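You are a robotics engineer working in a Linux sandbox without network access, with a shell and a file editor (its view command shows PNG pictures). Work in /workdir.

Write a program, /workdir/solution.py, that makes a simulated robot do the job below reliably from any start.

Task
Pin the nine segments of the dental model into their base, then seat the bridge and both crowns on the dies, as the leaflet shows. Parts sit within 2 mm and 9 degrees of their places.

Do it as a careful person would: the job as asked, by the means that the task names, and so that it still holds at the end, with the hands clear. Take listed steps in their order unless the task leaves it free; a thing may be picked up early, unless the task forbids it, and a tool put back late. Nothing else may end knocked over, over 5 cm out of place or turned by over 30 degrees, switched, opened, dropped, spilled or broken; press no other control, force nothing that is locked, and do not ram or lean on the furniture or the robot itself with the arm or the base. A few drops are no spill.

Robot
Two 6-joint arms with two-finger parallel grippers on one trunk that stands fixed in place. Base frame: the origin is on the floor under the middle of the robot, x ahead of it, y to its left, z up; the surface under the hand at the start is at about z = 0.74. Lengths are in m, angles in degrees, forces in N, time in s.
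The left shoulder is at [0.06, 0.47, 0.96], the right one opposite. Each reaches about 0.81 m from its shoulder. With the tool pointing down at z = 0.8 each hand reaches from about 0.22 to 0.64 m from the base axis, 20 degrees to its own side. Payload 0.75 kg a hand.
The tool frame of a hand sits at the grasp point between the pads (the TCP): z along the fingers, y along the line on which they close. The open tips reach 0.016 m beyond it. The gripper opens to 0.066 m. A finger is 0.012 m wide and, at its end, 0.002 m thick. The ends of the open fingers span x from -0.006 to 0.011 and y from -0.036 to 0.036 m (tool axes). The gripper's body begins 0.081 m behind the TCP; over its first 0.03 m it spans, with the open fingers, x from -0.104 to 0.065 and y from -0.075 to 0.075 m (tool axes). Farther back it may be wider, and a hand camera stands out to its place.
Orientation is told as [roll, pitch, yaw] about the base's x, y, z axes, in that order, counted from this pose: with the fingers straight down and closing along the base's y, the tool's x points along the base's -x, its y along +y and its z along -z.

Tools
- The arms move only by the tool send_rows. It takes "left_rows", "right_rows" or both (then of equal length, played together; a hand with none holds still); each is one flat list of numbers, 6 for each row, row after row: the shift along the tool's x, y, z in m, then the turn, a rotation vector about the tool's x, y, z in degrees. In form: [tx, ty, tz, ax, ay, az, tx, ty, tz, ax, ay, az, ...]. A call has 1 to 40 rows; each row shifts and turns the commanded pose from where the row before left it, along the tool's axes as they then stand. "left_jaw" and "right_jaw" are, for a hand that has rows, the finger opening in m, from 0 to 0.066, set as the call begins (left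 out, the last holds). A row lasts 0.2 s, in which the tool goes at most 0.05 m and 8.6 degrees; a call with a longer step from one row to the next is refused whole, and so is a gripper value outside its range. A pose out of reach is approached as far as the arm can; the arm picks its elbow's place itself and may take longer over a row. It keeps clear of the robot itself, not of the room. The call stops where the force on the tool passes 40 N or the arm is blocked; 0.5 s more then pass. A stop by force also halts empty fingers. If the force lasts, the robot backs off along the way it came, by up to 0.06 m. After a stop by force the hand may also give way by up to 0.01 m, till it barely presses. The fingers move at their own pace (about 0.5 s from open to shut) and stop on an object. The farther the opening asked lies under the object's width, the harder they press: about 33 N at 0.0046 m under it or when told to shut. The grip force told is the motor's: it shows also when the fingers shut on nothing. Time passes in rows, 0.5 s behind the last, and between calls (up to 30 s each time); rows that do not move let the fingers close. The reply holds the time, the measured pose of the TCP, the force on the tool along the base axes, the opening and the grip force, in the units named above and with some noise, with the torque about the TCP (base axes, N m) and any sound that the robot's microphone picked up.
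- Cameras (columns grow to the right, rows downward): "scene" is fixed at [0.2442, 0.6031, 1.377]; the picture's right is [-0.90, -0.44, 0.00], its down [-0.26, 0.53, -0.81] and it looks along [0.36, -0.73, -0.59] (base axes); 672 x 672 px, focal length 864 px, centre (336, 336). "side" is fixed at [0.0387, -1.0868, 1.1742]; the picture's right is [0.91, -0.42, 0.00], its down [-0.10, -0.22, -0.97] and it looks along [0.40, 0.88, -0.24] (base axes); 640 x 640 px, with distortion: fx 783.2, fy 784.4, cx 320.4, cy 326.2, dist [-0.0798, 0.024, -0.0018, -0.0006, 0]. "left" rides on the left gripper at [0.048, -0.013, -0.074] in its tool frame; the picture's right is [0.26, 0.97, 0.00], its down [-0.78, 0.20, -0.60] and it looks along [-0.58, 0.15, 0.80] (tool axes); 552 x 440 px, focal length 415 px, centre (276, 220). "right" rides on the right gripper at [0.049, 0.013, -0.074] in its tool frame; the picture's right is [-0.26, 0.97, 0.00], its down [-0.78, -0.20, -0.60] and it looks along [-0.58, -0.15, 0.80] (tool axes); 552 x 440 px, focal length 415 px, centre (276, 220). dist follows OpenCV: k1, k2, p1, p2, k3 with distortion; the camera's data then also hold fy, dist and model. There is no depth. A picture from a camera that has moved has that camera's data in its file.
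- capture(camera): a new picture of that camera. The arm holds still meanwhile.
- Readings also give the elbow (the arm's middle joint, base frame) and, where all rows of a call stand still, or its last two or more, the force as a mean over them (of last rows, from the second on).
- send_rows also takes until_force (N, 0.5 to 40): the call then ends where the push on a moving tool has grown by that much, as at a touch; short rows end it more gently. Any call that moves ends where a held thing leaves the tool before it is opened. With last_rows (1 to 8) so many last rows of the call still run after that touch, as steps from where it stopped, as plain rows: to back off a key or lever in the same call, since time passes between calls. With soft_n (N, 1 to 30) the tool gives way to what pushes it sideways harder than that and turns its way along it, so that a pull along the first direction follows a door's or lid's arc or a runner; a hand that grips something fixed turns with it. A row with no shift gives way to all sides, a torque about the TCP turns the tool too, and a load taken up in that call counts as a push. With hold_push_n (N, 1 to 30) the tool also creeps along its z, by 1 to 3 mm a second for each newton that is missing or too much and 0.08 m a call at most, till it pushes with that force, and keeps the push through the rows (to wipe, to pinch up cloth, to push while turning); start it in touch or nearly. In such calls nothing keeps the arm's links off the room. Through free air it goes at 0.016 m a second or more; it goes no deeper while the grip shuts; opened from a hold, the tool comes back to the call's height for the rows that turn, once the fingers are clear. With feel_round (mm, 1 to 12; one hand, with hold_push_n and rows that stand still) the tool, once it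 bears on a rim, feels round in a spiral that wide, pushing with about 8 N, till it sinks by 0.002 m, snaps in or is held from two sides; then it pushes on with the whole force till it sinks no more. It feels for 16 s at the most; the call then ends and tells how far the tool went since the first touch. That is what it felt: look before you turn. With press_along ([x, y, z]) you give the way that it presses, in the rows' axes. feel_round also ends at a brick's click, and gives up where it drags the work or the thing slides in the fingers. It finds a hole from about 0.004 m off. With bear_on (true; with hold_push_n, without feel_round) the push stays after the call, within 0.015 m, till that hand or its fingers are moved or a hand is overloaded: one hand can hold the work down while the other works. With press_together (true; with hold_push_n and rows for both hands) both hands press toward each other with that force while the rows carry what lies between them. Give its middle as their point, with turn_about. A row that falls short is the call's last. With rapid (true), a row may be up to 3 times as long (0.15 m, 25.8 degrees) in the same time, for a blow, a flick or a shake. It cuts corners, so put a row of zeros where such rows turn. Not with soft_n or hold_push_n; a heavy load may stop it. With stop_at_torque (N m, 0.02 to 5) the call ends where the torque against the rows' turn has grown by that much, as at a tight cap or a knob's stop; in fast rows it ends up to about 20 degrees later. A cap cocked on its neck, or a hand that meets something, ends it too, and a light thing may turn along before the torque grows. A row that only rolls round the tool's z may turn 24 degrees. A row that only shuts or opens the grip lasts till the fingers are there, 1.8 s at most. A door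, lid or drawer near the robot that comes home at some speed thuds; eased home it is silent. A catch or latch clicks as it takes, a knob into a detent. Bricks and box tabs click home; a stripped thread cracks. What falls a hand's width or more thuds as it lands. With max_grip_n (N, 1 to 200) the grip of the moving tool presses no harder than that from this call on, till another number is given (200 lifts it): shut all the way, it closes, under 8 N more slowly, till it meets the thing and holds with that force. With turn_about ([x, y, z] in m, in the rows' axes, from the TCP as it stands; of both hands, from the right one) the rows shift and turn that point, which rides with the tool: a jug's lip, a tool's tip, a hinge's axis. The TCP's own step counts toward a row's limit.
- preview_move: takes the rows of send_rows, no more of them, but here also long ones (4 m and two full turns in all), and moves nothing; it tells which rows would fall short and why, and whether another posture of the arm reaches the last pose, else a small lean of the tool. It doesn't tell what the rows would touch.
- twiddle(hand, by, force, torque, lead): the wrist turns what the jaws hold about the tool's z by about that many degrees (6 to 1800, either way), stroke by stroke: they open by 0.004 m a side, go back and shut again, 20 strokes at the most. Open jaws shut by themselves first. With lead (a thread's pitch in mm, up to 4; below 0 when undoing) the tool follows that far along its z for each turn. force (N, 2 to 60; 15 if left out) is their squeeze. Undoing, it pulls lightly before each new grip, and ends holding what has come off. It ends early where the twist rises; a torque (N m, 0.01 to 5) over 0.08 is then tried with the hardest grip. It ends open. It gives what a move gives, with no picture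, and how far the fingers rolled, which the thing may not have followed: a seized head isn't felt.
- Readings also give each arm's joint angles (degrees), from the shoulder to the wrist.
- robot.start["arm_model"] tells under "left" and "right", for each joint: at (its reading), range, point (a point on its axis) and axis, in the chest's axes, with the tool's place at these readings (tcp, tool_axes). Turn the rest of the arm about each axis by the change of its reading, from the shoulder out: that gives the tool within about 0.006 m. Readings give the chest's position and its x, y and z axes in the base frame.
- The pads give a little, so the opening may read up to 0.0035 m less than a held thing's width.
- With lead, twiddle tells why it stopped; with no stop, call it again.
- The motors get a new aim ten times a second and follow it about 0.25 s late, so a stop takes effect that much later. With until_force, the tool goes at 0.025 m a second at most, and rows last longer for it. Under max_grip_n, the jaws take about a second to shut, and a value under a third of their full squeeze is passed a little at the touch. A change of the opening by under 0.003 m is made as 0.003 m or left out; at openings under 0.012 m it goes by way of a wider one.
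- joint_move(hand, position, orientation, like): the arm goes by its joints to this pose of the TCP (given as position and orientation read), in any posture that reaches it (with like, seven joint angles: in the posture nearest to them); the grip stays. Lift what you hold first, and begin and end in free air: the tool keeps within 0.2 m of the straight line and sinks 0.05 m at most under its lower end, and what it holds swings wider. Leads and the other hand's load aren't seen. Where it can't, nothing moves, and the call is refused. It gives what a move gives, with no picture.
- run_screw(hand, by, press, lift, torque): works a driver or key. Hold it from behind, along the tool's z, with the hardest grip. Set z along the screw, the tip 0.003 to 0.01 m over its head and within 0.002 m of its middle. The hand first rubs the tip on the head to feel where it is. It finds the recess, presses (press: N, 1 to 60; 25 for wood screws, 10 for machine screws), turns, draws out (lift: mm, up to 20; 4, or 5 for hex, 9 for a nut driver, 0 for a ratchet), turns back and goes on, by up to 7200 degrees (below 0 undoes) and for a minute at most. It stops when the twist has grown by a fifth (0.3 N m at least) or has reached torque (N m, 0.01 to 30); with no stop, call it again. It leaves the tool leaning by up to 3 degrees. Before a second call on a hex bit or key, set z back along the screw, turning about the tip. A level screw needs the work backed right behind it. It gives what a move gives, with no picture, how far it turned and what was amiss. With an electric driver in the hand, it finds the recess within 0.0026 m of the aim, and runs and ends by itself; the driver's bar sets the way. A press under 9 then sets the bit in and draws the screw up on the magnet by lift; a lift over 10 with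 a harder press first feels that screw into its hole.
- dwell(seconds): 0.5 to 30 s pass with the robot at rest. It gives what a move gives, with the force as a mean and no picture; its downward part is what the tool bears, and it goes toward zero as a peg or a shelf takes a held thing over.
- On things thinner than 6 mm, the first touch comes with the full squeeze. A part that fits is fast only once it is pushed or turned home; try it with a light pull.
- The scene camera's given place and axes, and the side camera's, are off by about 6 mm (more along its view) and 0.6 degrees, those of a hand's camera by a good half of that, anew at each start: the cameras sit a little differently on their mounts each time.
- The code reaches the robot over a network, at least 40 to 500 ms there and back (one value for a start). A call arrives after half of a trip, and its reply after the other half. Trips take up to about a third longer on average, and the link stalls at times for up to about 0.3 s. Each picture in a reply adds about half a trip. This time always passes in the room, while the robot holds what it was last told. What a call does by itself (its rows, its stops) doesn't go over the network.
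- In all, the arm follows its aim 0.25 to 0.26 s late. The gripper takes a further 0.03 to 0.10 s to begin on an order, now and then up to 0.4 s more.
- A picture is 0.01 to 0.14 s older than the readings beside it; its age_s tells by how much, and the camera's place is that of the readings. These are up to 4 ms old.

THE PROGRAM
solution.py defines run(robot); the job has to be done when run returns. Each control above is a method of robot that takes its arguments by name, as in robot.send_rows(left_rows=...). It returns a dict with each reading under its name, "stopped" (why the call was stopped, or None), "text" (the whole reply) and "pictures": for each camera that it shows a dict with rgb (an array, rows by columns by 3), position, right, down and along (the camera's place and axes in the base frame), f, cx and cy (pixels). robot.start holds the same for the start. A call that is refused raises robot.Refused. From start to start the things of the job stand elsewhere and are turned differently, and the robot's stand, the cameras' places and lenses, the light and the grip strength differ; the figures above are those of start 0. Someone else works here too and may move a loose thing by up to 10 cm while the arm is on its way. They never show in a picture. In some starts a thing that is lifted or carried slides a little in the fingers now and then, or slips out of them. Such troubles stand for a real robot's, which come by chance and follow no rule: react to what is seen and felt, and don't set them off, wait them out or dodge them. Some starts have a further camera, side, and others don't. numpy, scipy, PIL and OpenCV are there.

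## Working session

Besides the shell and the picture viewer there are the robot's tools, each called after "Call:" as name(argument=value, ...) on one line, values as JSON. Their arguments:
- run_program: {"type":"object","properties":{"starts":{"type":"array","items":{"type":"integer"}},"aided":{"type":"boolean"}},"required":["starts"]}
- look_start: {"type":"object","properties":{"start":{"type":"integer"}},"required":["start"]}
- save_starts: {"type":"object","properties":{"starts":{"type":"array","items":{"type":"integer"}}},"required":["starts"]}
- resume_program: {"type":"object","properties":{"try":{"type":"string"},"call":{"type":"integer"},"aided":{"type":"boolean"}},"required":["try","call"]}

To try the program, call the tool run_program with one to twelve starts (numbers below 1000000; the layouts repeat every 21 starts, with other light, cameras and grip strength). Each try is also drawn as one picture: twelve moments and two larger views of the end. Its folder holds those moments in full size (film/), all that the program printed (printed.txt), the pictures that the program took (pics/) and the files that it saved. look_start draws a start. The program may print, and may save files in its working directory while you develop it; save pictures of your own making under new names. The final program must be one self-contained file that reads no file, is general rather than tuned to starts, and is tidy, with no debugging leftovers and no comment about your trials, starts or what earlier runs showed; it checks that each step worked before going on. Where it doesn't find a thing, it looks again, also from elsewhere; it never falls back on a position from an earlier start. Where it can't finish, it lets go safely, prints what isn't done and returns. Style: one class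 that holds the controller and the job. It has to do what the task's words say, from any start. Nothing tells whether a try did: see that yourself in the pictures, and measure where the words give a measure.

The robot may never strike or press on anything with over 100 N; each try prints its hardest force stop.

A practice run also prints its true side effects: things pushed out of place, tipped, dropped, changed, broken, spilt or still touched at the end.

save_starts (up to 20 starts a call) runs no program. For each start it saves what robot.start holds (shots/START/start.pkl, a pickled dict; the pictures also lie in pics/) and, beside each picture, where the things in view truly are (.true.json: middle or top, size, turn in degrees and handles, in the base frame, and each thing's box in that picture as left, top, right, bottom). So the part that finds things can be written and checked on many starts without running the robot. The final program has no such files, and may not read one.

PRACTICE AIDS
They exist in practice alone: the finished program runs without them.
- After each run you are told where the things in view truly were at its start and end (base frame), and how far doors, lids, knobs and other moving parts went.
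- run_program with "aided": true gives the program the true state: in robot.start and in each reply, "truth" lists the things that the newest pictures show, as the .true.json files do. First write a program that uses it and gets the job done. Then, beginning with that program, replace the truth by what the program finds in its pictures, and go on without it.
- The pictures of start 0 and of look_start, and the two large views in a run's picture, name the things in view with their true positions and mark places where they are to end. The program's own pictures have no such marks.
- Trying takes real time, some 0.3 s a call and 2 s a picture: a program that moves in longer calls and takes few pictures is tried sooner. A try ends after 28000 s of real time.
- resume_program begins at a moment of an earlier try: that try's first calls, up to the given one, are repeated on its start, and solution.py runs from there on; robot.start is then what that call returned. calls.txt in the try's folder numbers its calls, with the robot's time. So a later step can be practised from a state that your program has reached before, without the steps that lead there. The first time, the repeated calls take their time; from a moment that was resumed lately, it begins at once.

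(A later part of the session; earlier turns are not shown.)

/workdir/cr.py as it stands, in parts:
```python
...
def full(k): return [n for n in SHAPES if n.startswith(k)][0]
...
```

Call:
run_program(starts=[105,106,107,108,109,110,111,112,113,114,115,116], aided=true)

```text
start 105: the program ran to its end; ended at 1027 s after 980 calls; force stops 0; side effects: none; picture: runs/056_start105/film.png
truly, at the start (base frame, m): front teeth segment middle [0.59, 0.202, 0.768], turned -57.0 degrees; canine segment middle [0.613, 0.162, 0.768], turned -57.0 degrees; premolar segment middle [0.5, -0.177, 0.768], turned -85.0 degrees; blue die middle [0.51, -0.286, 0.767], turned -85.0 degrees; green die middle [0.632, 0.133, 0.767], turned -57.0 degrees; purple die middle [0.503, -0.212, 0.767], turned -85.0 degrees; bare ridge segment middle [0.513, -0.319, 0.763], turned -85.0 degrees; red die middle [0.561, 0.242, 0.767], turned -57.0 degrees; back molar segment middle [0.507, -0.248, 0.767], turned -85.0 degrees; gold crown middle [0.598, -0.21, 0.75], turned -87.0 degrees; white crown middle [0.603, -0.3, 0.75], turned -87.0 degrees; silver bridge middle [0.601, -0.255, 0.75], turned 3.0 degrees; die stand middle [0.507, -0.248, 0.751], turned -85.0 degrees; mixing tile middle [0.6, -0.255, 0.743], turned -87.0 degrees; die stand middle [0.596, 0.187, 0.751], turned -57.0 degrees
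truly, at the end (base frame, m): front teeth segment middle [0.517, -0.033, 0.79], turned -75.0 degrees; canine segment middle [0.523, -0.014, 0.79], turned -143.0 degrees; premolar segment middle [0.533, -0.009, 0.79], turned -158.0 degrees; blue die middle [0.546, -0.005, 0.789], turned -168.0 degrees; green die middle [0.558, -0.003, 0.789], turned -176.0 degrees; purple die middle [0.53, -0.05, 0.789], turned -27.0 degrees; bare ridge segment middle [0.537, -0.053, 0.785], turned -19.0 degrees; red die middle [0.546, -0.055, 0.789], turned -12.0 degrees; back molar segment middle [0.56, -0.057, 0.789], turned -5.0 degrees; gold crown middle [0.546, -0.005, 0.803], turned -168.0 degrees; white crown middle [0.557, -0.003, 0.803], turned -178.0 degrees; silver bridge middle [0.539, -0.053, 0.803], turned -18.0 degrees; die stand middle [0.504, -0.249, 0.751], turned -85.0 degrees; die stand middle [0.575, 0.21, 0.751], turned -77.0 degrees; mixing tile middle [0.6, -0.255, 0.743], turned -87.0 degrees
All twelve parts are seated. cpu 125

start 106: the program ran to its end; ended at 1126 s after 995 calls; force stops 0; side effects: none; picture: runs/056_start106/film.png
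truly, at the start (base frame, m): front teeth segment middle [0.59, 0.222, 0.768], turned -106.0 degrees; canine segment middle [0.574, 0.178, 0.768], turned -106.0 degrees; premolar segment middle [0.407, -0.116, 0.768], turned -86.0 degrees; blue die middle [0.416, -0.225, 0.767], turned -86.0 degrees; green die middle [0.564, 0.145, 0.767], turned -106.0 degrees; purple die middle [0.41, -0.151, 0.767], turned -86.0 degrees; bare ridge segment middle [0.418, -0.258, 0.763], turned -86.0 degrees; red die middle [0.601, 0.27, 0.767], turned -106.0 degrees; back molar segment middle [0.413, -0.187, 0.767], turned -86.0 degrees; gold crown middle [0.577, -0.194, 0.75], turned -114.0 degrees; white crown middle [0.541, -0.277, 0.75], turned -114.0 degrees; silver bridge middle [0.559, -0.236, 0.75], turned -24.0 degrees; die stand middle [0.413, -0.187, 0.751], turned -86.0 degrees; die stand middle [0.582, 0.207, 0.751], turned -106.0 degrees; mixing tile middle [0.559, -0.235, 0.743], turned -114.0 degrees; leaflet middle [0.773, -0.014, 0.873], turned -87.0 degrees
truly, at the end (base frame, m): front teeth segment middle [0.517, -0.033, 0.79], turned -75.0 degrees; canine segment middle [0.523, -0.015, 0.79], turned -143.0 degrees; premolar segment middle [0.533, -0.009, 0.79], turned -158.0 degrees; blue die middle [0.546, -0.005, 0.789], turned -168.0 degrees; green die middle [0.558, -0.003, 0.789], turned -176.0 degrees; purple die middle [0.529, -0.05, 0.789], turned -27.0 degrees; bare ridge segment middle [0.537, -0.053, 0.785], turned -20.0 degrees; red die middle [0.546, -0.056, 0.789], turned -12.0 degrees; back molar segment middle [0.56, -0.057, 0.789], turned -3.0 degrees; gold crown middle [0.546, -0.005, 0.803], turned -166.0 degrees; white crown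 middle [0.557, -0.003, 0.803], turned -174.0 degrees; silver bridge middle [0.538, -0.053, 0.803], turned -19.0 degrees; die stand middle [0.412, -0.188, 0.751], turned -85.0 degrees; die stand middle [0.563, 0.208, 0.751], turned -96.0 degrees; mixing tile middle [0.559, -0.236, 0.743], turned -114.0 degrees
All twelve parts are seated. cpu 126

start 107: the program ran to its end; ended at 1177 s after 1048 calls; force stops 0; side effects: none; picture: runs/056_start107/film.png
truly, at the start (base frame, m): front teeth segment middle [0.546, 0.183, 0.768], turned -96.0 degrees; canine segment middle [0.538, 0.137, 0.768], turned -96.0 degrees; premolar segment middle [0.444, -0.173, 0.768], turned -86.0 degrees; blue die middle [0.452, -0.282, 0.767], turned -86.0 degrees; green die middle [0.534, 0.103, 0.767], turned -96.0 degrees; purple die middle [0.446, -0.209, 0.767], turned -86.0 degrees; bare ridge segment middle [0.454, -0.316, 0.763], turned -86.0 degrees; red die middle [0.548, 0.232, 0.767], turned -96.0 degrees; back molar segment middle [0.449, -0.245, 0.767], turned -86.0 degrees; gold crown middle [0.544, -0.187, 0.75], turned -98.0 degrees; white crown middle [0.533, -0.276, 0.75], turned -98.0 degrees; silver bridge middle [0.539, -0.232, 0.75], turned -8.0 degrees; die stand middle [0.449, -0.244, 0.751], turned -86.0 degrees; mixing tile middle [0.539, -0.232, 0.743], turned -98.0 degrees; die stand middle [0.541, 0.167, 0.751], turned -96.0 degrees
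truly, at the end (base frame, m): front teeth segment middle [0.517, -0.033, 0.79], turned -75.0 degrees; canine segment middle [0.523, -0.014, 0.79], turned -144.0 degrees; premolar segment middle [0.533, -0.009, 0.79], turned -157.0 degrees; blue die middle [0.546, -0.005, 0.789], turned -168.0 degrees; green die middle [0.558, -0.003, 0.789], turned -176.0 degrees; purple die middle [0.53, -0.05, 0.789], turned -27.0 degrees; bare ridge segment middle [0.537, -0.053, 0.785], turned -18.0 degrees; red die middle [0.546, -0.056, 0.789], turned -12.0 degrees; back molar segment middle [0.56, -0.057, 0.789], turned -4.0 degrees; gold crown middle [0.546, -0.005, 0.803], turned -170.0 degrees; white crown middle [0.558, -0.003, 0.803], turned -176.0 degrees; silver bridge middle [0.539, -0.053, 0.803], turned -20.0 degrees; die stand middle [0.449, -0.245, 0.751], turned -86.0 degrees; die stand middle [0.541, 0.167, 0.751], turned -96.0 degrees; mixing tile middle [0.539, -0.232, 0.743], turned -98.0 degrees; leaflet middle [0.71, 0.125, 0.873], turned -91.0 degrees
All twelve parts are seated. cpu 131

start 108: the program ran to its end; ended at 1222 s after 1035 calls; force stops 0; side effects: none; picture: runs/056_start108/film.png
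truly, at the start (base frame, m): front teeth segment middle [0.441, 0.126, 0.768], turned -118.0 degrees; canine segment middle [0.416, 0.086, 0.768], turned -118.0 degrees; premolar segment middle [0.401, -0.168, 0.768], turned -71.0 degrees; blue die middle [0.437, -0.272, 0.767], turned -71.0 degrees; green die middle [0.4, 0.056, 0.767], turned -118.0 degrees; purple die middle [0.413, -0.202, 0.767], turned -71.0 degrees; bare ridge segment middle [0.448, -0.304, 0.763], turned -71.0 degrees; red die middle [0.461, 0.17, 0.767], turned -118.0 degrees; back molar segment middle [0.425, -0.236, 0.767], turned -71.0 degrees; gold crown middle [0.604, -0.192, 0.75], turned -106.0 degrees; white crown middle [0.58, -0.279, 0.75], turned -106.0 degrees; silver bridge middle [0.592, -0.236, 0.75], turned -16.0 degrees; die stand middle [0.43, 0.113, 0.751], turned -118.0 degrees; die stand middle [0.425, -0.236, 0.751], turned -71.0 degrees; mixing tile middle [0.592, -0.236, 0.743], turned -106.0 degrees; leaflet middle [0.779, -0.056, 0.873], turned -93.0 degrees
truly, at the end (base frame, m): front teeth segment middle [0.517, -0.033, 0.79], turned -75.0 degrees; canine segment middle [0.523, -0.015, 0.79], turned -143.0 degrees; premolar segment middle [0.533, -0.009, 0.79], turned -158.0 degrees; blue die middle [0.546, -0.005, 0.789], turned -168.0 degrees; green die middle [0.559, -0.003, 0.789], turned -176.0 degrees; purple die middle [0.53, -0.05, 0.789], turned -27.0 degrees; bare ridge segment middle [0.537, -0.053, 0.785], turned -19.0 degrees; red die middle [0.546, -0.055, 0.789], turned -12.0 degrees; back molar segment middle [0.56, -0.058, 0.789], turned -6.0 degrees; gold crown middle [0.546, -0.005, 0.803], turned -169.0 degrees; white crown middle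 [0.558, -0.003, 0.803], turned -175.0 degrees; silver bridge middle [0.539, -0.053, 0.803], turned -18.0 degrees; die stand middle [0.43, 0.113, 0.751], turned -118.0 degrees; die stand middle [0.424, -0.236, 0.751], turned -70.0 degrees; mixing tile middle [0.592, -0.236, 0.743], turned -106.0 degrees
All twelve parts are seated. cpu 129

start 109: the program ran to its end; ended at 1003 s after 913 calls; force stops 0; side effects: none; picture: runs/056_start109/film.png
truly, at the start (base frame, m): front teeth segment middle [0.485, 0.14, 0.768], turned -79.0 degrees; canine segment middle [0.491, 0.094, 0.768], turned -79.0 degrees; premolar segment middle [0.442, -0.109, 0.768], turned -89.0 degrees; blue die middle [0.443, -0.218, 0.767], turned -89.0 degrees; green die middle [0.498, 0.06, 0.767], turned -79.0 degrees; purple die middle [0.442, -0.144, 0.767], turned -89.0 degrees; bare ridge segment middle [0.444, -0.252, 0.763], turned -89.0 degrees; red die middle [0.473, 0.187, 0.767], turned -79.0 degrees; back molar segment middle [0.443, -0.18, 0.767], turned -89.0 degrees; gold crown middle [0.632, -0.173, 0.75], turned -100.0 degrees; white crown middle [0.617, -0.262, 0.75], turned -100.0 degrees; silver bridge middle [0.625, -0.218, 0.75], turned -10.0 degrees; die stand middle [0.485, 0.123, 0.751], turned -79.0 degrees; die stand middle [0.443, -0.18, 0.751], turned -89.0 degrees; mixing tile middle [0.624, -0.218, 0.743], turned -100.0 degrees
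truly, at the end (base frame, m): front teeth segment middle [0.517, -0.033, 0.79], turned -75.0 degrees; canine segment middle [0.523, -0.014, 0.79], turned -143.0 degrees; premolar segment middle [0.533, -0.009, 0.79], turned -157.0 degrees; blue die middle [0.546, -0.005, 0.789], turned -168.0 degrees; green die middle [0.558, -0.003, 0.789], turned -176.0 degrees; purple die middle [0.529, -0.05, 0.789], turned -27.0 degrees; bare ridge segment middle [0.537, -0.053, 0.785], turned -19.0 degrees; red die middle [0.546, -0.056, 0.789], turned -12.0 degrees; back molar segment middle [0.56, -0.058, 0.789], turned -4.0 degrees; gold crown middle [0.546, -0.005, 0.803], turned -168.0 degrees; white crown middle [0.558, -0.003, 0.803], turned -177.0 degrees; silver bridge middle [0.538, -0.053, 0.803], turned -19.0 degrees; die stand middle [0.443, -0.18, 0.751], turned -89.0 degrees; die stand middle [0.485, 0.123, 0.751], turned -79.0 degrees; mixing tile middle [0.624, -0.218, 0.743], turned -100.0 degrees
All twelve parts are seated. cpu 121

start 110: the program ran to its end; ended at 1018 s after 1073 calls; force stops 0; side effects: none; picture: runs/056_start110/film.png
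truly, at the start (base frame, m): front teeth segment middle [0.399, 0.18, 0.768], turned -53.0 degrees; canine segment middle [0.425, 0.142, 0.768], turned -53.0 degrees; premolar segment middle [0.378, -0.136, 0.768], turned -81.0 degrees; blue die middle [0.396, -0.244, 0.767], turned -81.0 degrees; green die middle [0.445, 0.114, 0.767], turned -53.0 degrees; purple die middle [0.384, -0.171, 0.767], turned -81.0 degrees; bare ridge segment middle [0.401, -0.277, 0.763], turned -81.0 degrees; red die middle [0.367, 0.217, 0.767], turned -53.0 degrees; back molar segment middle [0.39, -0.207, 0.767], turned -81.0 degrees; gold crown middle [0.533, -0.115, 0.75], turned -124.0 degrees; white crown middle [0.483, -0.19, 0.75], turned -124.0 degrees; silver bridge middle [0.508, -0.153, 0.75], turned -34.0 degrees; die stand middle [0.39, -0.207, 0.751], turned -81.0 degrees; die stand middle [0.406, 0.166, 0.751], turned -53.0 degrees; mixing tile middle [0.508, -0.153, 0.743], turned -124.0 degrees
truly, at the end (base frame, m): front teeth segment middle [0.517, -0.033, 0.79], turned -75.0 degrees; canine segment middle [0.523, -0.014, 0.79], turned -144.0 degrees; premolar segment middle [0.533, -0.009, 0.79], turned -157.0 degrees; blue die middle [0.546, -0.005, 0.789], turned -168.0 degrees; green die middle [0.558, -0.003, 0.789], turned -176.0 degrees; purple die middle [0.53, -0.05, 0.789], turned -28.0 degrees; bare ridge segment middle [0.537, -0.053, 0.785], turned -20.0 degrees; red die middle [0.546, -0.055, 0.789], turned -12.0 degrees; back molar segment middle [0.56, -0.058, 0.789], turned -5.0 degrees; gold crown middle [0.546, -0.005, 0.803], turned -168.0 degrees; white crown middle [0.558, -0.003, 0.803], turned -175.0 degrees; silver bridge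 middle [0.538, -0.053, 0.803], turned -19.0 degrees; die stand middle [0.389, -0.207, 0.751], turned -80.0 degrees; die stand middle [0.406, 0.166, 0.751], turned -52.0 degrees; mixing tile middle [0.508, -0.153, 0.743], turned -124.0 degrees
All twelve parts are seated. cpu 136

start 111: the program ran to its end; ended at 1457 s after 990 calls; force stops 0; side effects: none; picture: runs/056_start111/film.png
truly, at the start (base frame, m): front teeth segment middle [0.405, 0.154, 0.768], turned -79.0 degrees; canine segment middle [0.411, 0.108, 0.768], turned -79.0 degrees; premolar segment middle [0.397, -0.096, 0.768], turned -71.0 degrees; blue die middle [0.432, -0.2, 0.767], turned -71.0 degrees; green die middle [0.418, 0.074, 0.767], turned -79.0 degrees; purple die middle [0.408, -0.13, 0.767], turned -71.0 degrees; bare ridge segment middle [0.443, -0.232, 0.763], turned -71.0 degrees; red die middle [0.393, 0.201, 0.767], turned -79.0 degrees; back molar segment middle [0.42, -0.164, 0.767], turned -71.0 degrees; gold crown middle [0.564, -0.168, 0.75], turned -115.0 degrees; white crown middle [0.525, -0.249, 0.75], turned -115.0 degrees; silver bridge middle [0.545, -0.209, 0.75], turned -25.0 degrees; die stand middle [0.406, 0.138, 0.751], turned -79.0 degrees; die stand middle [0.42, -0.164, 0.751], turned -71.0 degrees; mixing tile middle [0.544, -0.209, 0.743], turned -115.0 degrees
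truly, at the end (base frame, m): front teeth segment middle [0.517, -0.034, 0.79], turned -75.0 degrees; canine segment middle [0.523, -0.015, 0.79], turned -143.0 degrees; premolar segment middle [0.533, -0.009, 0.79], turned -157.0 degrees; blue die middle [0.546, -0.005, 0.789], turned -168.0 degrees; green die middle [0.558, -0.003, 0.789], turned -176.0 degrees; purple die middle [0.53, -0.05, 0.789], turned -27.0 degrees; bare ridge segment middle [0.537, -0.053, 0.785], turned -19.0 degrees; red die middle [0.546, -0.056, 0.789], turned -12.0 degrees; back molar segment middle [0.56, -0.058, 0.789], turned -4.0 degrees; gold crown middle [0.546, -0.005, 0.803], turned -167.0 degrees; white crown middle [0.557, -0.003, 0.803], turned -175.0 degrees; silver bridge middle [0.539, -0.053, 0.803], turned -19.0 degrees; die stand middle [0.405, 0.138, 0.751], turned -79.0 degrees; die stand middle [0.42, -0.164, 0.751], turned -71.0 degrees; mixing tile middle [0.544, -0.209, 0.743], turned -115.0 degrees
All twelve parts are seated. cpu 126

start 112: the program ran to its end; ended at 1031 s after 1010 calls; force stops 0; side effects: none; picture: runs/056_start112/film.png
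truly, at the start (base frame, m): front teeth segment middle [0.42, 0.182, 0.768], turned -96.0 degrees; canine segment middle [0.412, 0.136, 0.768], turned -96.0 degrees; premolar segment middle [0.5, -0.164, 0.768], turned -110.0 degrees; blue die middle [0.462, -0.267, 0.767], turned -110.0 degrees; green die middle [0.409, 0.101, 0.767], turned -96.0 degrees; purple die middle [0.487, -0.198, 0.767], turned -110.0 degrees; bare ridge segment middle [0.45, -0.299, 0.763], turned -110.0 degrees; red die middle [0.422, 0.231, 0.767], turned -96.0 degrees; back molar segment middle [0.475, -0.232, 0.767], turned -110.0 degrees; gold crown middle [0.584, -0.209, 0.75], turned -85.0 degrees; white crown middle [0.592, -0.299, 0.75], turned -85.0 degrees; silver bridge middle [0.589, -0.254, 0.75], turned 5.0 degrees; die stand middle [0.416, 0.166, 0.751], turned -96.0 degrees; die stand middle [0.475, -0.231, 0.751], turned -110.0 degrees; mixing tile middle [0.588, -0.254, 0.743], turned -85.0 degrees; leaflet middle [0.747, 0.112, 0.873], turned -108.0 degrees
truly, at the end (base frame, m): front teeth segment middle [0.517, -0.033, 0.79], turned -75.0 degrees; canine segment middle [0.523, -0.015, 0.79], turned -142.0 degrees; premolar segment middle [0.533, -0.009, 0.79], turned -157.0 degrees; blue die middle [0.546, -0.005, 0.789], turned -168.0 degrees; green die middle [0.559, -0.003, 0.789], turned -176.0 degrees; purple die middle [0.53, -0.05, 0.789], turned -27.0 degrees; bare ridge segment middle [0.537, -0.053, 0.785], turned -18.0 degrees; red die middle [0.546, -0.056, 0.789], turned -12.0 degrees; back molar segment middle [0.56, -0.057, 0.789], turned -4.0 degrees; gold crown middle [0.546, -0.005, 0.803], turned -167.0 degrees; white crown middle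 [0.557, -0.003, 0.803], turned -176.0 degrees; silver bridge middle [0.539, -0.053, 0.803], turned -19.0 degrees; die stand middle [0.415, 0.166, 0.751], turned -96.0 degrees; die stand middle [0.475, -0.232, 0.751], turned -110.0 degrees; mixing tile middle [0.588, -0.254, 0.743], turned -85.0 degrees; leaflet middle [0.747, 0.112, 0.873], turned -108.0 degrees
All twelve parts are seated. cpu 125

start 113: the program ran to its end; ended at 1058 s after 1069 calls; force stops 0; side effects: none; picture: runs/056_start113/film.png
truly, at the start (base frame, m): front teeth segment middle [0.532, 0.205, 0.768], turned -107.0 degrees; canine segment middle [0.515, 0.161, 0.768], turned -107.0 degrees; premolar segment middle [0.433, -0.047, 0.768], turned -85.0 degrees; blue die middle [0.442, -0.156, 0.767], turned -85.0 degrees; green die middle [0.505, 0.128, 0.767], turned -107.0 degrees; purple die middle [0.436, -0.082, 0.767], turned -85.0 degrees; bare ridge segment middle [0.445, -0.189, 0.763], turned -85.0 degrees; red die middle [0.544, 0.252, 0.767], turned -107.0 degrees; back molar segment middle [0.439, -0.118, 0.767], turned -85.0 degrees; gold crown middle [0.512, -0.218, 0.75], turned -87.0 degrees; white crown middle [0.517, -0.308, 0.75], turned -87.0 degrees; silver bridge middle [0.515, -0.263, 0.75], turned 3.0 degrees; mixing tile middle [0.515, -0.263, 0.743], turned -87.0 degrees; die stand middle [0.439, -0.118, 0.751], turned -85.0 degrees; die stand middle [0.524, 0.19, 0.751], turned -107.0 degrees
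truly, at the end (base frame, m): front teeth segment middle [0.517, -0.033, 0.79], turned -75.0 degrees; canine segment middle [0.523, -0.015, 0.79], turned -144.0 degrees; premolar segment middle [0.533, -0.009, 0.79], turned -156.0 degrees; blue die middle [0.546, -0.004, 0.789], turned -168.0 degrees; green die middle [0.558, -0.003, 0.789], turned -176.0 degrees; purple die middle [0.53, -0.05, 0.789], turned -27.0 degrees; bare ridge segment middle [0.537, -0.053, 0.785], turned -19.0 degrees; red die middle [0.546, -0.056, 0.789], turned -12.0 degrees; back molar segment middle [0.56, -0.058, 0.789], turned -4.0 degrees; gold crown middle [0.546, -0.004, 0.803], turned -168.0 degrees; white crown middle [0.557, -0.003, 0.803], turned -175.0 degrees; silver bridge middle [0.539, -0.053, 0.803], turned -19.0 degrees; die stand middle [0.439, -0.118, 0.751], turned -85.0 degrees; die stand middle [0.524, 0.19, 0.751], turned -107.0 degrees; mixing tile middle [0.515, -0.263, 0.743], turned -87.0 degrees
All twelve parts are seated. cpu 131

start 114: the program ran to its end; ended at 1054 s after 1074 calls; force stops 0; side effects: none; picture: runs/056_start114/film.png
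truly, at the start (base frame, m): front teeth segment middle [0.444, 0.137, 0.768], turned -55.0 degrees; canine segment middle [0.468, 0.097, 0.768], turned -55.0 degrees; premolar segment middle [0.393, -0.132, 0.768], turned -66.0 degrees; blue die middle [0.437, -0.232, 0.767], turned -66.0 degrees; green die middle [0.488, 0.069, 0.767], turned -55.0 degrees; purple die middle [0.407, -0.164, 0.767], turned -66.0 degrees; bare ridge segment middle [0.45, -0.263, 0.763], turned -66.0 degrees; red die middle [0.414, 0.175, 0.767], turned -55.0 degrees; back molar segment middle [0.422, -0.197, 0.767], turned -66.0 degrees; gold crown middle [0.596, -0.22, 0.75], turned -100.0 degrees; white crown middle [0.58, -0.308, 0.75], turned -100.0 degrees; silver bridge middle [0.589, -0.264, 0.75], turned -10.0 degrees; die stand middle [0.451, 0.122, 0.751], turned -55.0 degrees; die stand middle [0.422, -0.197, 0.751], turned -66.0 degrees; mixing tile middle [0.588, -0.264, 0.743], turned -100.0 degrees
truly, at the end (base frame, m): front teeth segment middle [0.517, -0.033, 0.79], turned -75.0 degrees; canine segment middle [0.523, -0.015, 0.79], turned -143.0 degrees; premolar segment middle [0.533, -0.009, 0.79], turned -158.0 degrees; blue die middle [0.546, -0.005, 0.789], turned -168.0 degrees; green die middle [0.558, -0.003, 0.789], turned -176.0 degrees; purple die middle [0.53, -0.05, 0.789], turned -27.0 degrees; bare ridge segment middle [0.537, -0.053, 0.785], turned -19.0 degrees; red die middle [0.546, -0.056, 0.789], turned -12.0 degrees; back molar segment middle [0.56, -0.058, 0.789], turned -3.0 degrees; gold crown middle [0.546, -0.005, 0.803], turned -170.0 degrees; white crown middle [0.558, -0.003, 0.803], turned -174.0 degrees; silver bridge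 middle [0.539, -0.053, 0.803], turned -19.0 degrees; die stand middle [0.421, -0.197, 0.751], turned -66.0 degrees; die stand middle [0.43, 0.143, 0.751], turned -75.0 degrees; mixing tile middle [0.588, -0.264, 0.743], turned -100.0 degrees
All twelve parts are seated. cpu 134

start 115: the program ran to its end; ended at 1362 s after 1006 calls; force stops 0; side effects: none; picture: runs/056_start115/film.png
truly, at the start (base frame, m): front teeth segment middle [0.464, 0.138, 0.768], turned -102.0 degrees; canine segment middle [0.451, 0.093, 0.768], turned -102.0 degrees; premolar segment middle [0.498, -0.162, 0.768], turned -118.0 degrees; blue die middle [0.447, -0.259, 0.767], turned -118.0 degrees; green die middle [0.443, 0.059, 0.767], turned -102.0 degrees; purple die middle [0.481, -0.193, 0.767], turned -118.0 degrees; bare ridge segment middle [0.431, -0.288, 0.763], turned -118.0 degrees; red die middle [0.471, 0.186, 0.767], turned -102.0 degrees; back molar segment middle [0.464, -0.225, 0.767], turned -118.0 degrees; gold crown middle [0.593, -0.207, 0.75], turned -84.0 degrees; white crown middle [0.602, -0.297, 0.75], turned -84.0 degrees; silver bridge middle [0.599, -0.252, 0.75], turned 6.0 degrees; die stand middle [0.458, 0.123, 0.751], turned -102.0 degrees; die stand middle [0.465, -0.225, 0.751], turned -118.0 degrees; mixing tile middle [0.598, -0.252, 0.743], turned -84.0 degrees
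truly, at the end (base frame, m): front teeth segment middle [0.517, -0.033, 0.79], turned -75.0 degrees; canine segment middle [0.523, -0.015, 0.79], turned -144.0 degrees; premolar segment middle [0.533, -0.009, 0.79], turned -157.0 degrees; blue die middle [0.546, -0.005, 0.789], turned -167.0 degrees; green die middle [0.559, -0.003, 0.789], turned -176.0 degrees; purple die middle [0.529, -0.05, 0.789], turned -27.0 degrees; bare ridge segment middle [0.537, -0.053, 0.785], turned -20.0 degrees; red die middle [0.546, -0.056, 0.789], turned -12.0 degrees; back molar segment middle [0.56, -0.058, 0.789], turned -4.0 degrees; gold crown middle [0.546, -0.005, 0.803], turned -168.0 degrees; white crown middle [0.557, -0.003, 0.803], turned -177.0 degrees; silver bridge middle [0.538, -0.053, 0.803], turned -19.0 degrees; die stand middle [0.457, 0.123, 0.751], turned -102.0 degrees; die stand middle [0.464, -0.226, 0.751], turned -118.0 degrees; mixing tile middle [0.6, -0.253, 0.743], turned -85.0 degrees
All twelve parts are seated. cpu 125

start 116: the program ran to its end; ended at 1233 s after 1162 calls; force stops 0; side effects: none; picture: runs/056_start116/film.png
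truly, at the start (base frame, m): front teeth segment middle [0.536, 0.199, 0.768], turned -53.0 degrees; canine segment middle [0.561, 0.16, 0.768], turned -53.0 degrees; premolar segment middle [0.417, -0.104, 0.768], turned -85.0 degrees; blue die middle [0.426, -0.213, 0.767], turned -85.0 degrees; green die middle [0.582, 0.133, 0.767], turned -53.0 degrees; purple die middle [0.42, -0.139, 0.767], turned -85.0 degrees; bare ridge segment middle [0.429, -0.246, 0.763], turned -85.0 degrees; red die middle [0.504, 0.237, 0.767], turned -53.0 degrees; back molar segment middle [0.423, -0.175, 0.767], turned -85.0 degrees; gold crown middle [0.513, -0.133, 0.75], turned -66.0 degrees; white crown middle [0.55, -0.215, 0.75], turned -66.0 degrees; silver bridge middle [0.532, -0.174, 0.75], turned 24.0 degrees; die stand middle [0.423, -0.175, 0.751], turned -85.0 degrees; die stand middle [0.543, 0.185, 0.751], turned -53.0 degrees; mixing tile middle [0.531, -0.174, 0.743], turned -66.0 degrees; leaflet middle [0.773, 0.103, 0.873], turned -79.0 degrees
truly, at the end (base frame, m): front teeth segment middle [0.517, -0.033, 0.79], turned -75.0 degrees; canine segment middle [0.523, -0.015, 0.79], turned -144.0 degrees; premolar segment middle [0.533, -0.009, 0.79], turned -157.0 degrees; blue die middle [0.546, -0.005, 0.789], turned -168.0 degrees; green die middle [0.558, -0.003, 0.789], turned -175.0 degrees; purple die middle [0.53, -0.05, 0.789], turned -27.0 degrees; bare ridge segment middle [0.537, -0.053, 0.785], turned -19.0 degrees; red die middle [0.546, -0.056, 0.789], turned -12.0 degrees; back molar segment middle [0.56, -0.058, 0.789], turned -3.0 degrees; gold crown middle [0.546, -0.005, 0.803], turned -171.0 degrees; white crown middle [0.557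, -0.003, 0.803], turned -175.0 degrees; silver bridge middle [0.538, -0.053, 0.803], turned -20.0 degrees; die stand middle [0.423, -0.175, 0.751], turned -85.0 degrees; die stand middle [0.521, 0.206, 0.751], turned -73.0 degrees; mixing tile middle [0.532, -0.174, 0.743], turned -86.0 degrees
All twelve parts are seated. cpu 147
```

```bash
cd /workdir && cp job.py tmp/job_056.py && python sm.py 056 | cut -c1-420
```

```text
056_start105   o19 c53l left FAIL 0.18/323 [0. 0. 0.] [0. 0. 0.] 0.3s   o21 c53l left FAIL 0.15/323 [0. 0. 0.] [0. 0. 0.] 0.3s   o22 c53l left FAIL 0.18/327 [0. 0. 0.] [0. 0. 0.] 0.3s   o23 c53l left FAIL 0.09/327 [0. 0. 0.] [0. 0. 0.] 0.3s   o24 c53l left FAIL 0.30/372 [0. 0. 0.] [0. 0. 0.] 0.4s
   green@582 <## turning left stand 587> <## moved 599 left stand (array([598., 188., 751.]), -56.0) -> [591. 192. 751.] -61.0 0> <## moved 600 left stand (array([591., 192., 751.]), -61.0) -> [585. 197. 751.] -66.0 0> <## moved 601 left stand (array([585., 197., 751.]), -66.0) -> [581. 204. 751.] -71.0 0> <## moved 602 left stand (array([581., 204., 751.]), -71.0) -> [575. 209. 751.] -76.0 0> g w5.3/6.4 | a3(-0.1,-0
   ok: fr1/1 ca1/1 pu2/1 pr1/1 ba3/1 bl3/1 re1/1 ba1/1 si2/1 go1/1 wh2/1
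056_start106   o20 c47l left FAIL 0.20/217 [0. 0. 0.] [0. 0. 0.] 0.2s   o21 c47l left FAIL 0.11/351 [0. 0. 0.] [0. 0. 0.] 0.2s   o22 c47l left FAIL 0.25/365 [0. 0. 0.] [0. 0. 0.] 0.3s   o23 c47l left FAIL 0.32/354 [0. 0. 0.] [0. 0. 0.] 0.3s
   red@514 <## turning left stand 521> <## moved 535 left stand (array([579., 207., 751.]), -103.0) -> [574. 208. 751.] -100.0 0> <## moved 536 left stand (array([574., 208., 751.]), -100.0) -> [569. 208. 751.] -98.0 0> <## moved 537 left stand (array([569., 208., 751.]), -98.0) -> [563. 208. 751.] -95.0 0> g w5.6/6.4 | a3(0.3,-0.1) e-2.6 IN(0.5,0.1) r0.0 rel3.5 S[0.2 -0.1 -0.4|1 0 0]
   back@706 g g w12.0/10.4 g w8.4/10.4 | a6(0.5,0.1) e-2.3 IN(-0.5,-0.1) r0.0 rel3.9 S[0.2 0.0 -0.0|0 0 0]
   ok: fr1/1 ca1/1 pu2/1 pr1/1 ba2/2 bl1/1 gr2/1 si1/1 go1/1 wh1/1
056_start107   o20 c53l left FAIL 0.24/230 [0. 0. 0.] [0. 0. 0.] 0.3s   o21 c53l left FAIL 0.32/388 [0. 0. 0.] [0. 0. 0.] 0.3s   o22 c53l left FAIL 0.12/325 [0. 0. 0.] [0. 0. 0.] 0.3s   o23 c53l left FAIL 0.14/324 [0. 0. 0.] [0. 0. 0.] 0.2s   o24 c53l left FAIL 0.35/286 [0. 0. 0.] [0. 0. 0.] 0.2s
   front@53 g g g g g g g <Trying again: the fingers get no hold on the front teeth segment.> g g g g w5.6/6.6 | a4(-0.1,0.3) e-2.3 IN(-0.4,0.2) r0.0 rel4.1 S[-0.1 0.0 -0.1|0 0 0]
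   purple@270 g g w2.6/3.6 | a4(0.0,0.1) e-1.1 e-1.1 | a4(0.2,0.2) e-0.7 e-0.7 | a2(0.3,0.1) e-3.5 IN(0.2,-0.7) r4.3 rel5.0 S[-0.1 -0.0 -0.1|-0 0 0]
   gold@879 g g g g w9.2/10.1 | a5(0.2,-0.3) e-1.1 e-4.4 IN(0.5,-0.6) r1.1 rel1.0 S[0.4 -0.1 -0.0|0 0 -0]
   ok: ca1/1 pr1/1 ba1/1 bl1/1 re2/1 gr1/1 ba1/1 si1/1 wh1/1
056_start108
   ok: fr1/2 ca2/1 pu2/1 pr1/1 ba2/1 bl2/1 re1/1 gr2/1 ba1/1 si1/1 go1/1 wh1/1
056_start109
   ok: fr2/1 ca1/1 pu1/1 pr1/1 ba1/1 bl2/1 re3/1 gr1/1 ba1/1 si1/1 go1/1 wh1/1
056_start110
   purple@235 g g w2.9/3.6 | a4(-0.1,-0.2) e0.4 e-0.7 e-0.9 | a5(0.2,-0.4) e-1.4 | a3(0.3,-0.2) e-2.5 IN(0.4,-0.5) r2.9 rel4.0 S[-0.1 -0.0 -0.0|0 0 -0]
   blue@516 g g g g w5.5/6.3 | a4(0.4,0.1) e-2.3 IN(0.3,-0.1) r0.0 rel2.8 S[-0.1 0.0 0.0|0 -0 -0]
   red@610 g g w0.1/6.2 g w5.4/6.2 | a5(0.4,0.1) e-3.6 IN(-0.4,-0.1) r0.0 rel3.2 S[0.2 -0.1 -0.2|-0 -0 0]
   green@704 g g g g w5.4/6.3 | a4(-0.1,0.3) e-0.1 e-3.4 IN(0.6,0.0) r2.2 rel2.2 S[-0.0 -0.1 0.1|0 0 0]
   ok: fr1/1 ca1/2 pr1/1 ba1/2 ba1/1 si1/1 go1/1 wh1/1
056_start111
   premolar@284 g g g g w7.9/9.0 | a3(0.1,0.1) e-2.3 IN(0.6,0.4) r0.0 rel3.4 S[0.2 -0.1 0.1|0 1 1]
   ok: fr2/1 ca1/1 pu2/1 ba1/2 bl2/1 re3/1 gr1/1 ba2/1 si1/1 go3/1 wh1/1
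056_start112
   purple@227 g g g g g w2.7/3.6 | a5(0.3,-0.1) e-0.7 e-0.7 | a3(-0.0,0.2) e-3.7 IN(0.0,-0.6) r2.2 rel3.2 S[-0.1 -0.0 0.0|0 0 0]
   ok: fr1/1 ca1/2 pr1/1 ba1/1 bl1/1 re2/1 gr1/1 ba1/1 si2/1 go1/1 wh1/1
056_start113
   canine@138 g g g g w5.7/7.2 | a4(0.5,0.3) e-0.8 e-2.0 IN(-0.2,0.0) r5.1 rel5.1 S[0.1 -0.1 0.0|-1 0 0]
   blue@472 g g g g w5.9/6.3 | a4(0.3,0.3) e-4.1 IN(0.3,0.1) r0.4 rel3.6 S[0.2 0.0 0.1|-0 -0 -0]
   back@728 g g g g g w8.4/10.6 | a10(0.1,0.4) e-2.7 IN(-0.5,-0.2) r1.1 rel4.2 S[0.3 0.0 0.1|0 -0 0]
   ok: fr1/2 pu2/1 pr1/1 ba1/2 re1/1 gr1/2 si1/1 go1/1 wh1/1
056_start114
   green@621 g w5.0/6.4 <!! 648 joint_move {'stopped': 'stopped (left hand): the held thing left the tool; the commanded pose is now th> <Trying again: a move was stopped (stopped (left hand): the held thing left the tool; the commanded pose is now> <## turning left stand 658> <## moved 669 left stand (array([451., 122., 751.]), -55.0) -> [446. 127. 751.] -59.0 0> <## moved 670 left stand (array([446., 127., 751.]), 
   ok: fr2/1 ca1/1 pu2/2 pr1/1 ba1/1 bl1/1 re1/1 ba2/1 si1/1 go1/1 wh3/2
056_start115   o3 c4l left FAIL 0.75/263 [0. 0. 0.] [0. 0. 0.] 0.3s   o4 c4l left FAIL 0.75/263 [0. 0. 0.] [0. 0. 0.] 0.3s
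   ok: fr1/1 ca1/1 pu1/1 pr1/1 ba3/1 bl2/1 re1/1 gr1/1 ba2/1 si2/1 go3/1 wh2/1
056_start116
   green@684 <## turning left stand 690> <## moved 704 left stand (array([544., 186., 751.]), -53.0) -> [537. 190. 751.] -58.0 0> <## moved 705 left stand (array([537., 190., 751.]), -58.0) -> [532. 196. 751.] -63.0 0> <## moved 706 left stand (array([532., 196., 751.]), -63.0) -> [527. 201. 751.] -68.0 0> <## moved 707 left stand (array([527., 201., 751.]), -68.0) -> [521. 206. 751.] -73.0 0> g w5.3/6.3 | a5(0.1,0.2
   white@1023 <## turning tile 1030> g w9.5/10.1 | a6(0.2,0.1) e-0.7 e-0.5 | a6(0.3,-0.0) e-3.8 IN(1.1,1.4) r0.0 rel1.0 S[0.1 0.4 -0.1|-0 -0 -0]
   ok: fr3/1 ca1/1 pu1/2 pr1/1 ba2/1 bl2/1 re1/2 ba2/1 si1/2 go2/1
```

```bash
cd /workdir && python - <<'E'
import glob,re,numpy as np
for d in sorted(glob.glob('runs/0[3-5]*')):
    try: L=open(d+'/full.txt').readlines()
    except: continue
    for l in L:
        if '## moved' in l:
            f=[float(x) for x in re.findall(r'-?\d+\.\d*',l)]
            if len(f)>=8:
                dist=np.linalg.norm(np.array(f[:3])-f[4:7])
                if dist>14: print(d[5:],l.strip()[:130])
E
grep -l "someone\|Someone" runs/*/printed.txt runs/*/calls.txt 2>/dev/null | head
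```

```text
040_start11 ## moved 363 blue die (array([ 425., -213.,  774.]), -85.0) -> [ 424. -213.  789.] -82.0 11
040_start11 ## moved 367 blue die (array([ 425., -213.,  789.]), -82.0) -> [ 406. -261.  799.] 20.0 147
040_start11 ## moved 367 back molar segment (array([ 420., -175.,  783.]), -82.0) -> [ 417. -192.  769.] -76.0 3
040_start11 ## moved 367 right stand (array([ 421., -178.,  767.]), -82.0) -> [ 417. -192.  753.] -77.0 1
040_start11 ## moved 368 blue die (array([ 406., -261.,  799.]), 20.0) -> [ 352. -227.  745.] 34.0 90
041_start25 ## moved 647 front teeth segment (array([375.,  50., 750.]), -4.0) -> [307.  60. 750.] -15.0 90
```

```bash
cd /workdir && awk 'length>120' job.py | grep -v "print('   " | wc -l; grep -c "print('   " job.py; grep -n "left the tool" runs/*/full.txt | cut -c1-100 | head -20
```

```text
30
14
runs/022_start2/full.txt:241:  !! 195 joint_move {'stopped': 'stopped (right hand): the held thing l
runs/034_start6/full.txt:281:  !! 343 joint_move {'stopped': 'stopped (right hand): the held thing l
runs/034_start6/full.txt:282:Trying again: a move was stopped (stopped (right hand): the held thing 
runs/040_start14/full.txt:521:  !! 633 joint_move {'stopped': 'stopped (left hand): the held thing l
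runs/040_start14/full.txt:522:Trying again: a move was stopped (stopped (left hand): the held thing 
runs/040_start17/full.txt:466:  !! 590 joint_move {'stopped': 'stopped (left hand): the held thing l
runs/040_start17/full.txt:467:Trying again: a move was stopped (stopped (left hand): the held thing 
runs/040_start9/full.txt:629:  !! 775 joint_move {'stopped': 'stopped (right hand): the held thing l
runs/040_start9/full.txt:630:Trying again: a move was stopped (stopped (right hand): the held thing 
runs/042_start22/full.txt:217:  !! 258 joint_move {'stopped': 'stopped (left hand): the held thing l
runs/042_start22/full.txt:218:Trying again: a move was stopped (stopped (left hand): the held thing 
runs/044_start14/full.txt:260:  !! 1183 joint_move {'stopped': 'stopped (right hand): the held thing
runs/044_start14/full.txt:261:Trying again: a move was stopped (stopped (right hand): the held thing
runs/053_start29/full.txt:184:  !! 307 joint_move {'stopped': 'stopped (right hand): the held thing 
runs/053_start29/full.txt:185:Trying again: a move was stopped (stopped (right hand): the held thing
runs/053_start29/full.txt:3331:  !! 3719 joint_move {'stopped': 'stopped (right hand): the held thin
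runs/053_start29/full.txt:3332:Trying again: a move was stopped (stopped (right hand): the held thin
runs/055_start103/full.txt:975:  !! 1365 send_rows {'stopped': 'stopped in row 6 (right hand): the h
runs/055_start103/full.txt:976:Trying again: a move was stopped (stopped in row 6 (right hand): the 
runs/056_start114/full.txt:528:  !! 648 joint_move {'stopped': 'stopped (left hand): the held thing 
```

```bash
cd /workdir && awk 'length>120 {print NR": "$0}' job.py | grep -v "print('   "
```

```text
204:         cones += [np.r_[(face.sum(0) + centre) / 4, abs(np.linalg.det(face - centre))] for face in corners[hull.simplices]]
301:                            feet=np.c_[pins, (-11, -8.7)], least_share=.5, free_side=-np.sign(seat[1]) * (len(teeth) < 3))
328:     shape = model([(rings(*piece, corners=16), 'silver') for piece in BRIDGE] + [mouth(-8.5, 0, 2.3), mouth(8.5, 0, 3.7)])
451:     return number, at(*put(place, middle)[:2], BENCH, yaw) @ rests(name)[number], 1 - efforts[number] / np.sort(efforts)[1]
490:             cost = (max(skew, pinch(points, raised(tool, -.7))[2]) / 8) ** 2 + unsteadiness(points, tool, width, rest is not None)
507:             rooms = [clearance(bodies, giver) for bodies in (fingers(taker.tool, taker.width + 8), [(taker.tool, PALM)])]
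615:             self.covariance[SLOT[hand + ' joints'], SLOT[hand + ' joints']] = np.diag(np.radians([1.5, 1, 1, 3, 3, 1.5]) ** 2)
685:                 if name in self.local and self.parent[name] not in SIDE and name not in without] + [(self.world('base'), FOOT)]
708:         # The camera's place differs a little from the readings. A large difference means that a joint has slipped since.
716:         return SimpleNamespace(hand=hand, camera=hand + ' camera', image=shot['rgb'].astype(np.float32), focal=shot['f'],
745:         hits, tints = cast([body[1:] for body in scene], camera[:3, 3], rays_through(picture, probes) @ camera[:3, :3].T)
770:                 moves = np.array([project(picture, put(to_camera, points + twist[:3] + np.cross(twist[3:], points))) - pixels
879:         points = put(self.world(die), (shape.points[shape.owners == len(shape.solids) - 1] + shape.solids[-1].centre) / 2)
893:         seen = cv2.erode((in_view(picture, pixels) & (hits[:, 0] < 0).reshape(x.shape)).astype(np.float32), np.ones((5, 5)))
938:         visible[visible] = cast(bodies, camera[:3, 3], unit(points[visible] - camera[:3, 3]))[0][:, 0] == numbers[visible]
1085:         best = np.argmax(np.abs(changes / DECISIVE).min(1).clip(max=1.3) - 10 * np.linalg.norm(turns, axis=1) - stretch / 4)
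1148:         ahead = put(self.local[hand + ' camera'], distance * np.array([0, -np.sin(np.radians(low)), np.cos(np.radians(low))]))
1149:         tools = [pose(rotation, target - rotation @ ahead) for rotation in (aimed(azimuth, lean) for lean in range(tilt, 46, 3))]
1171:         """(cost, grip) of the grips on a part in a rest with which a hand reaches its seat and the sources, best first."""
1251:             cost = grip.cost + (heights[0] - min(heights)) / 3 + 5 * (1 - sureness) + self.strain(hand, [tool, raised(tool, 40)])
1293:             if cost < np.inf and all(self.has_room(place @ tool @ at(0, 0, -60), 40, points) for tool in tools.values()):
1318:                        if all(overlap(whole_hand(each @ handle, 66), points, 2) < 0 for each in (start, place)) else np.inf
1331:         screens = self.things(without=[name]) + [piece for tool in work[:1] for piece in whole_hand(tool, 8)] + [(place, shape)]
1381:                 self.travel(hand, self.looking_at(hand, self.world('base')[:3, 3], -SIDE[hand] * azimuth, tilt, distance), 66)
1390:         return (self.follow(parent if parent in SUPPORTS else name, [picture]) > 0 and self.shown([name], [picture]) > .7 * PARTS[name].least_share
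1404:         tools = [self.looking_at(self.hand, target, azimuth, 12, 190) for azimuth in azimuths + [bearing(self.hand, target)]]
1582:         setting = steepness(grip) + self.reaching(self.hand, grip, self.seat_of(name)) + self.crowding(name, grip, points)
1630:         return put(self.world(name), PARTS[name].feet) - put(raised(self.seat_of(name), PARTS[name].depth), PARTS[name].feet)
1638:         """Strokes down to just over the seat till the part would go in by the shoulder alone; tells whether it would."""
1645:             tool = at(*(nudge - slant * (HOVER + .5))) @ self.tool_over_seat(name, part.depth - .5 + margin, .15 + .6 * margin)
```

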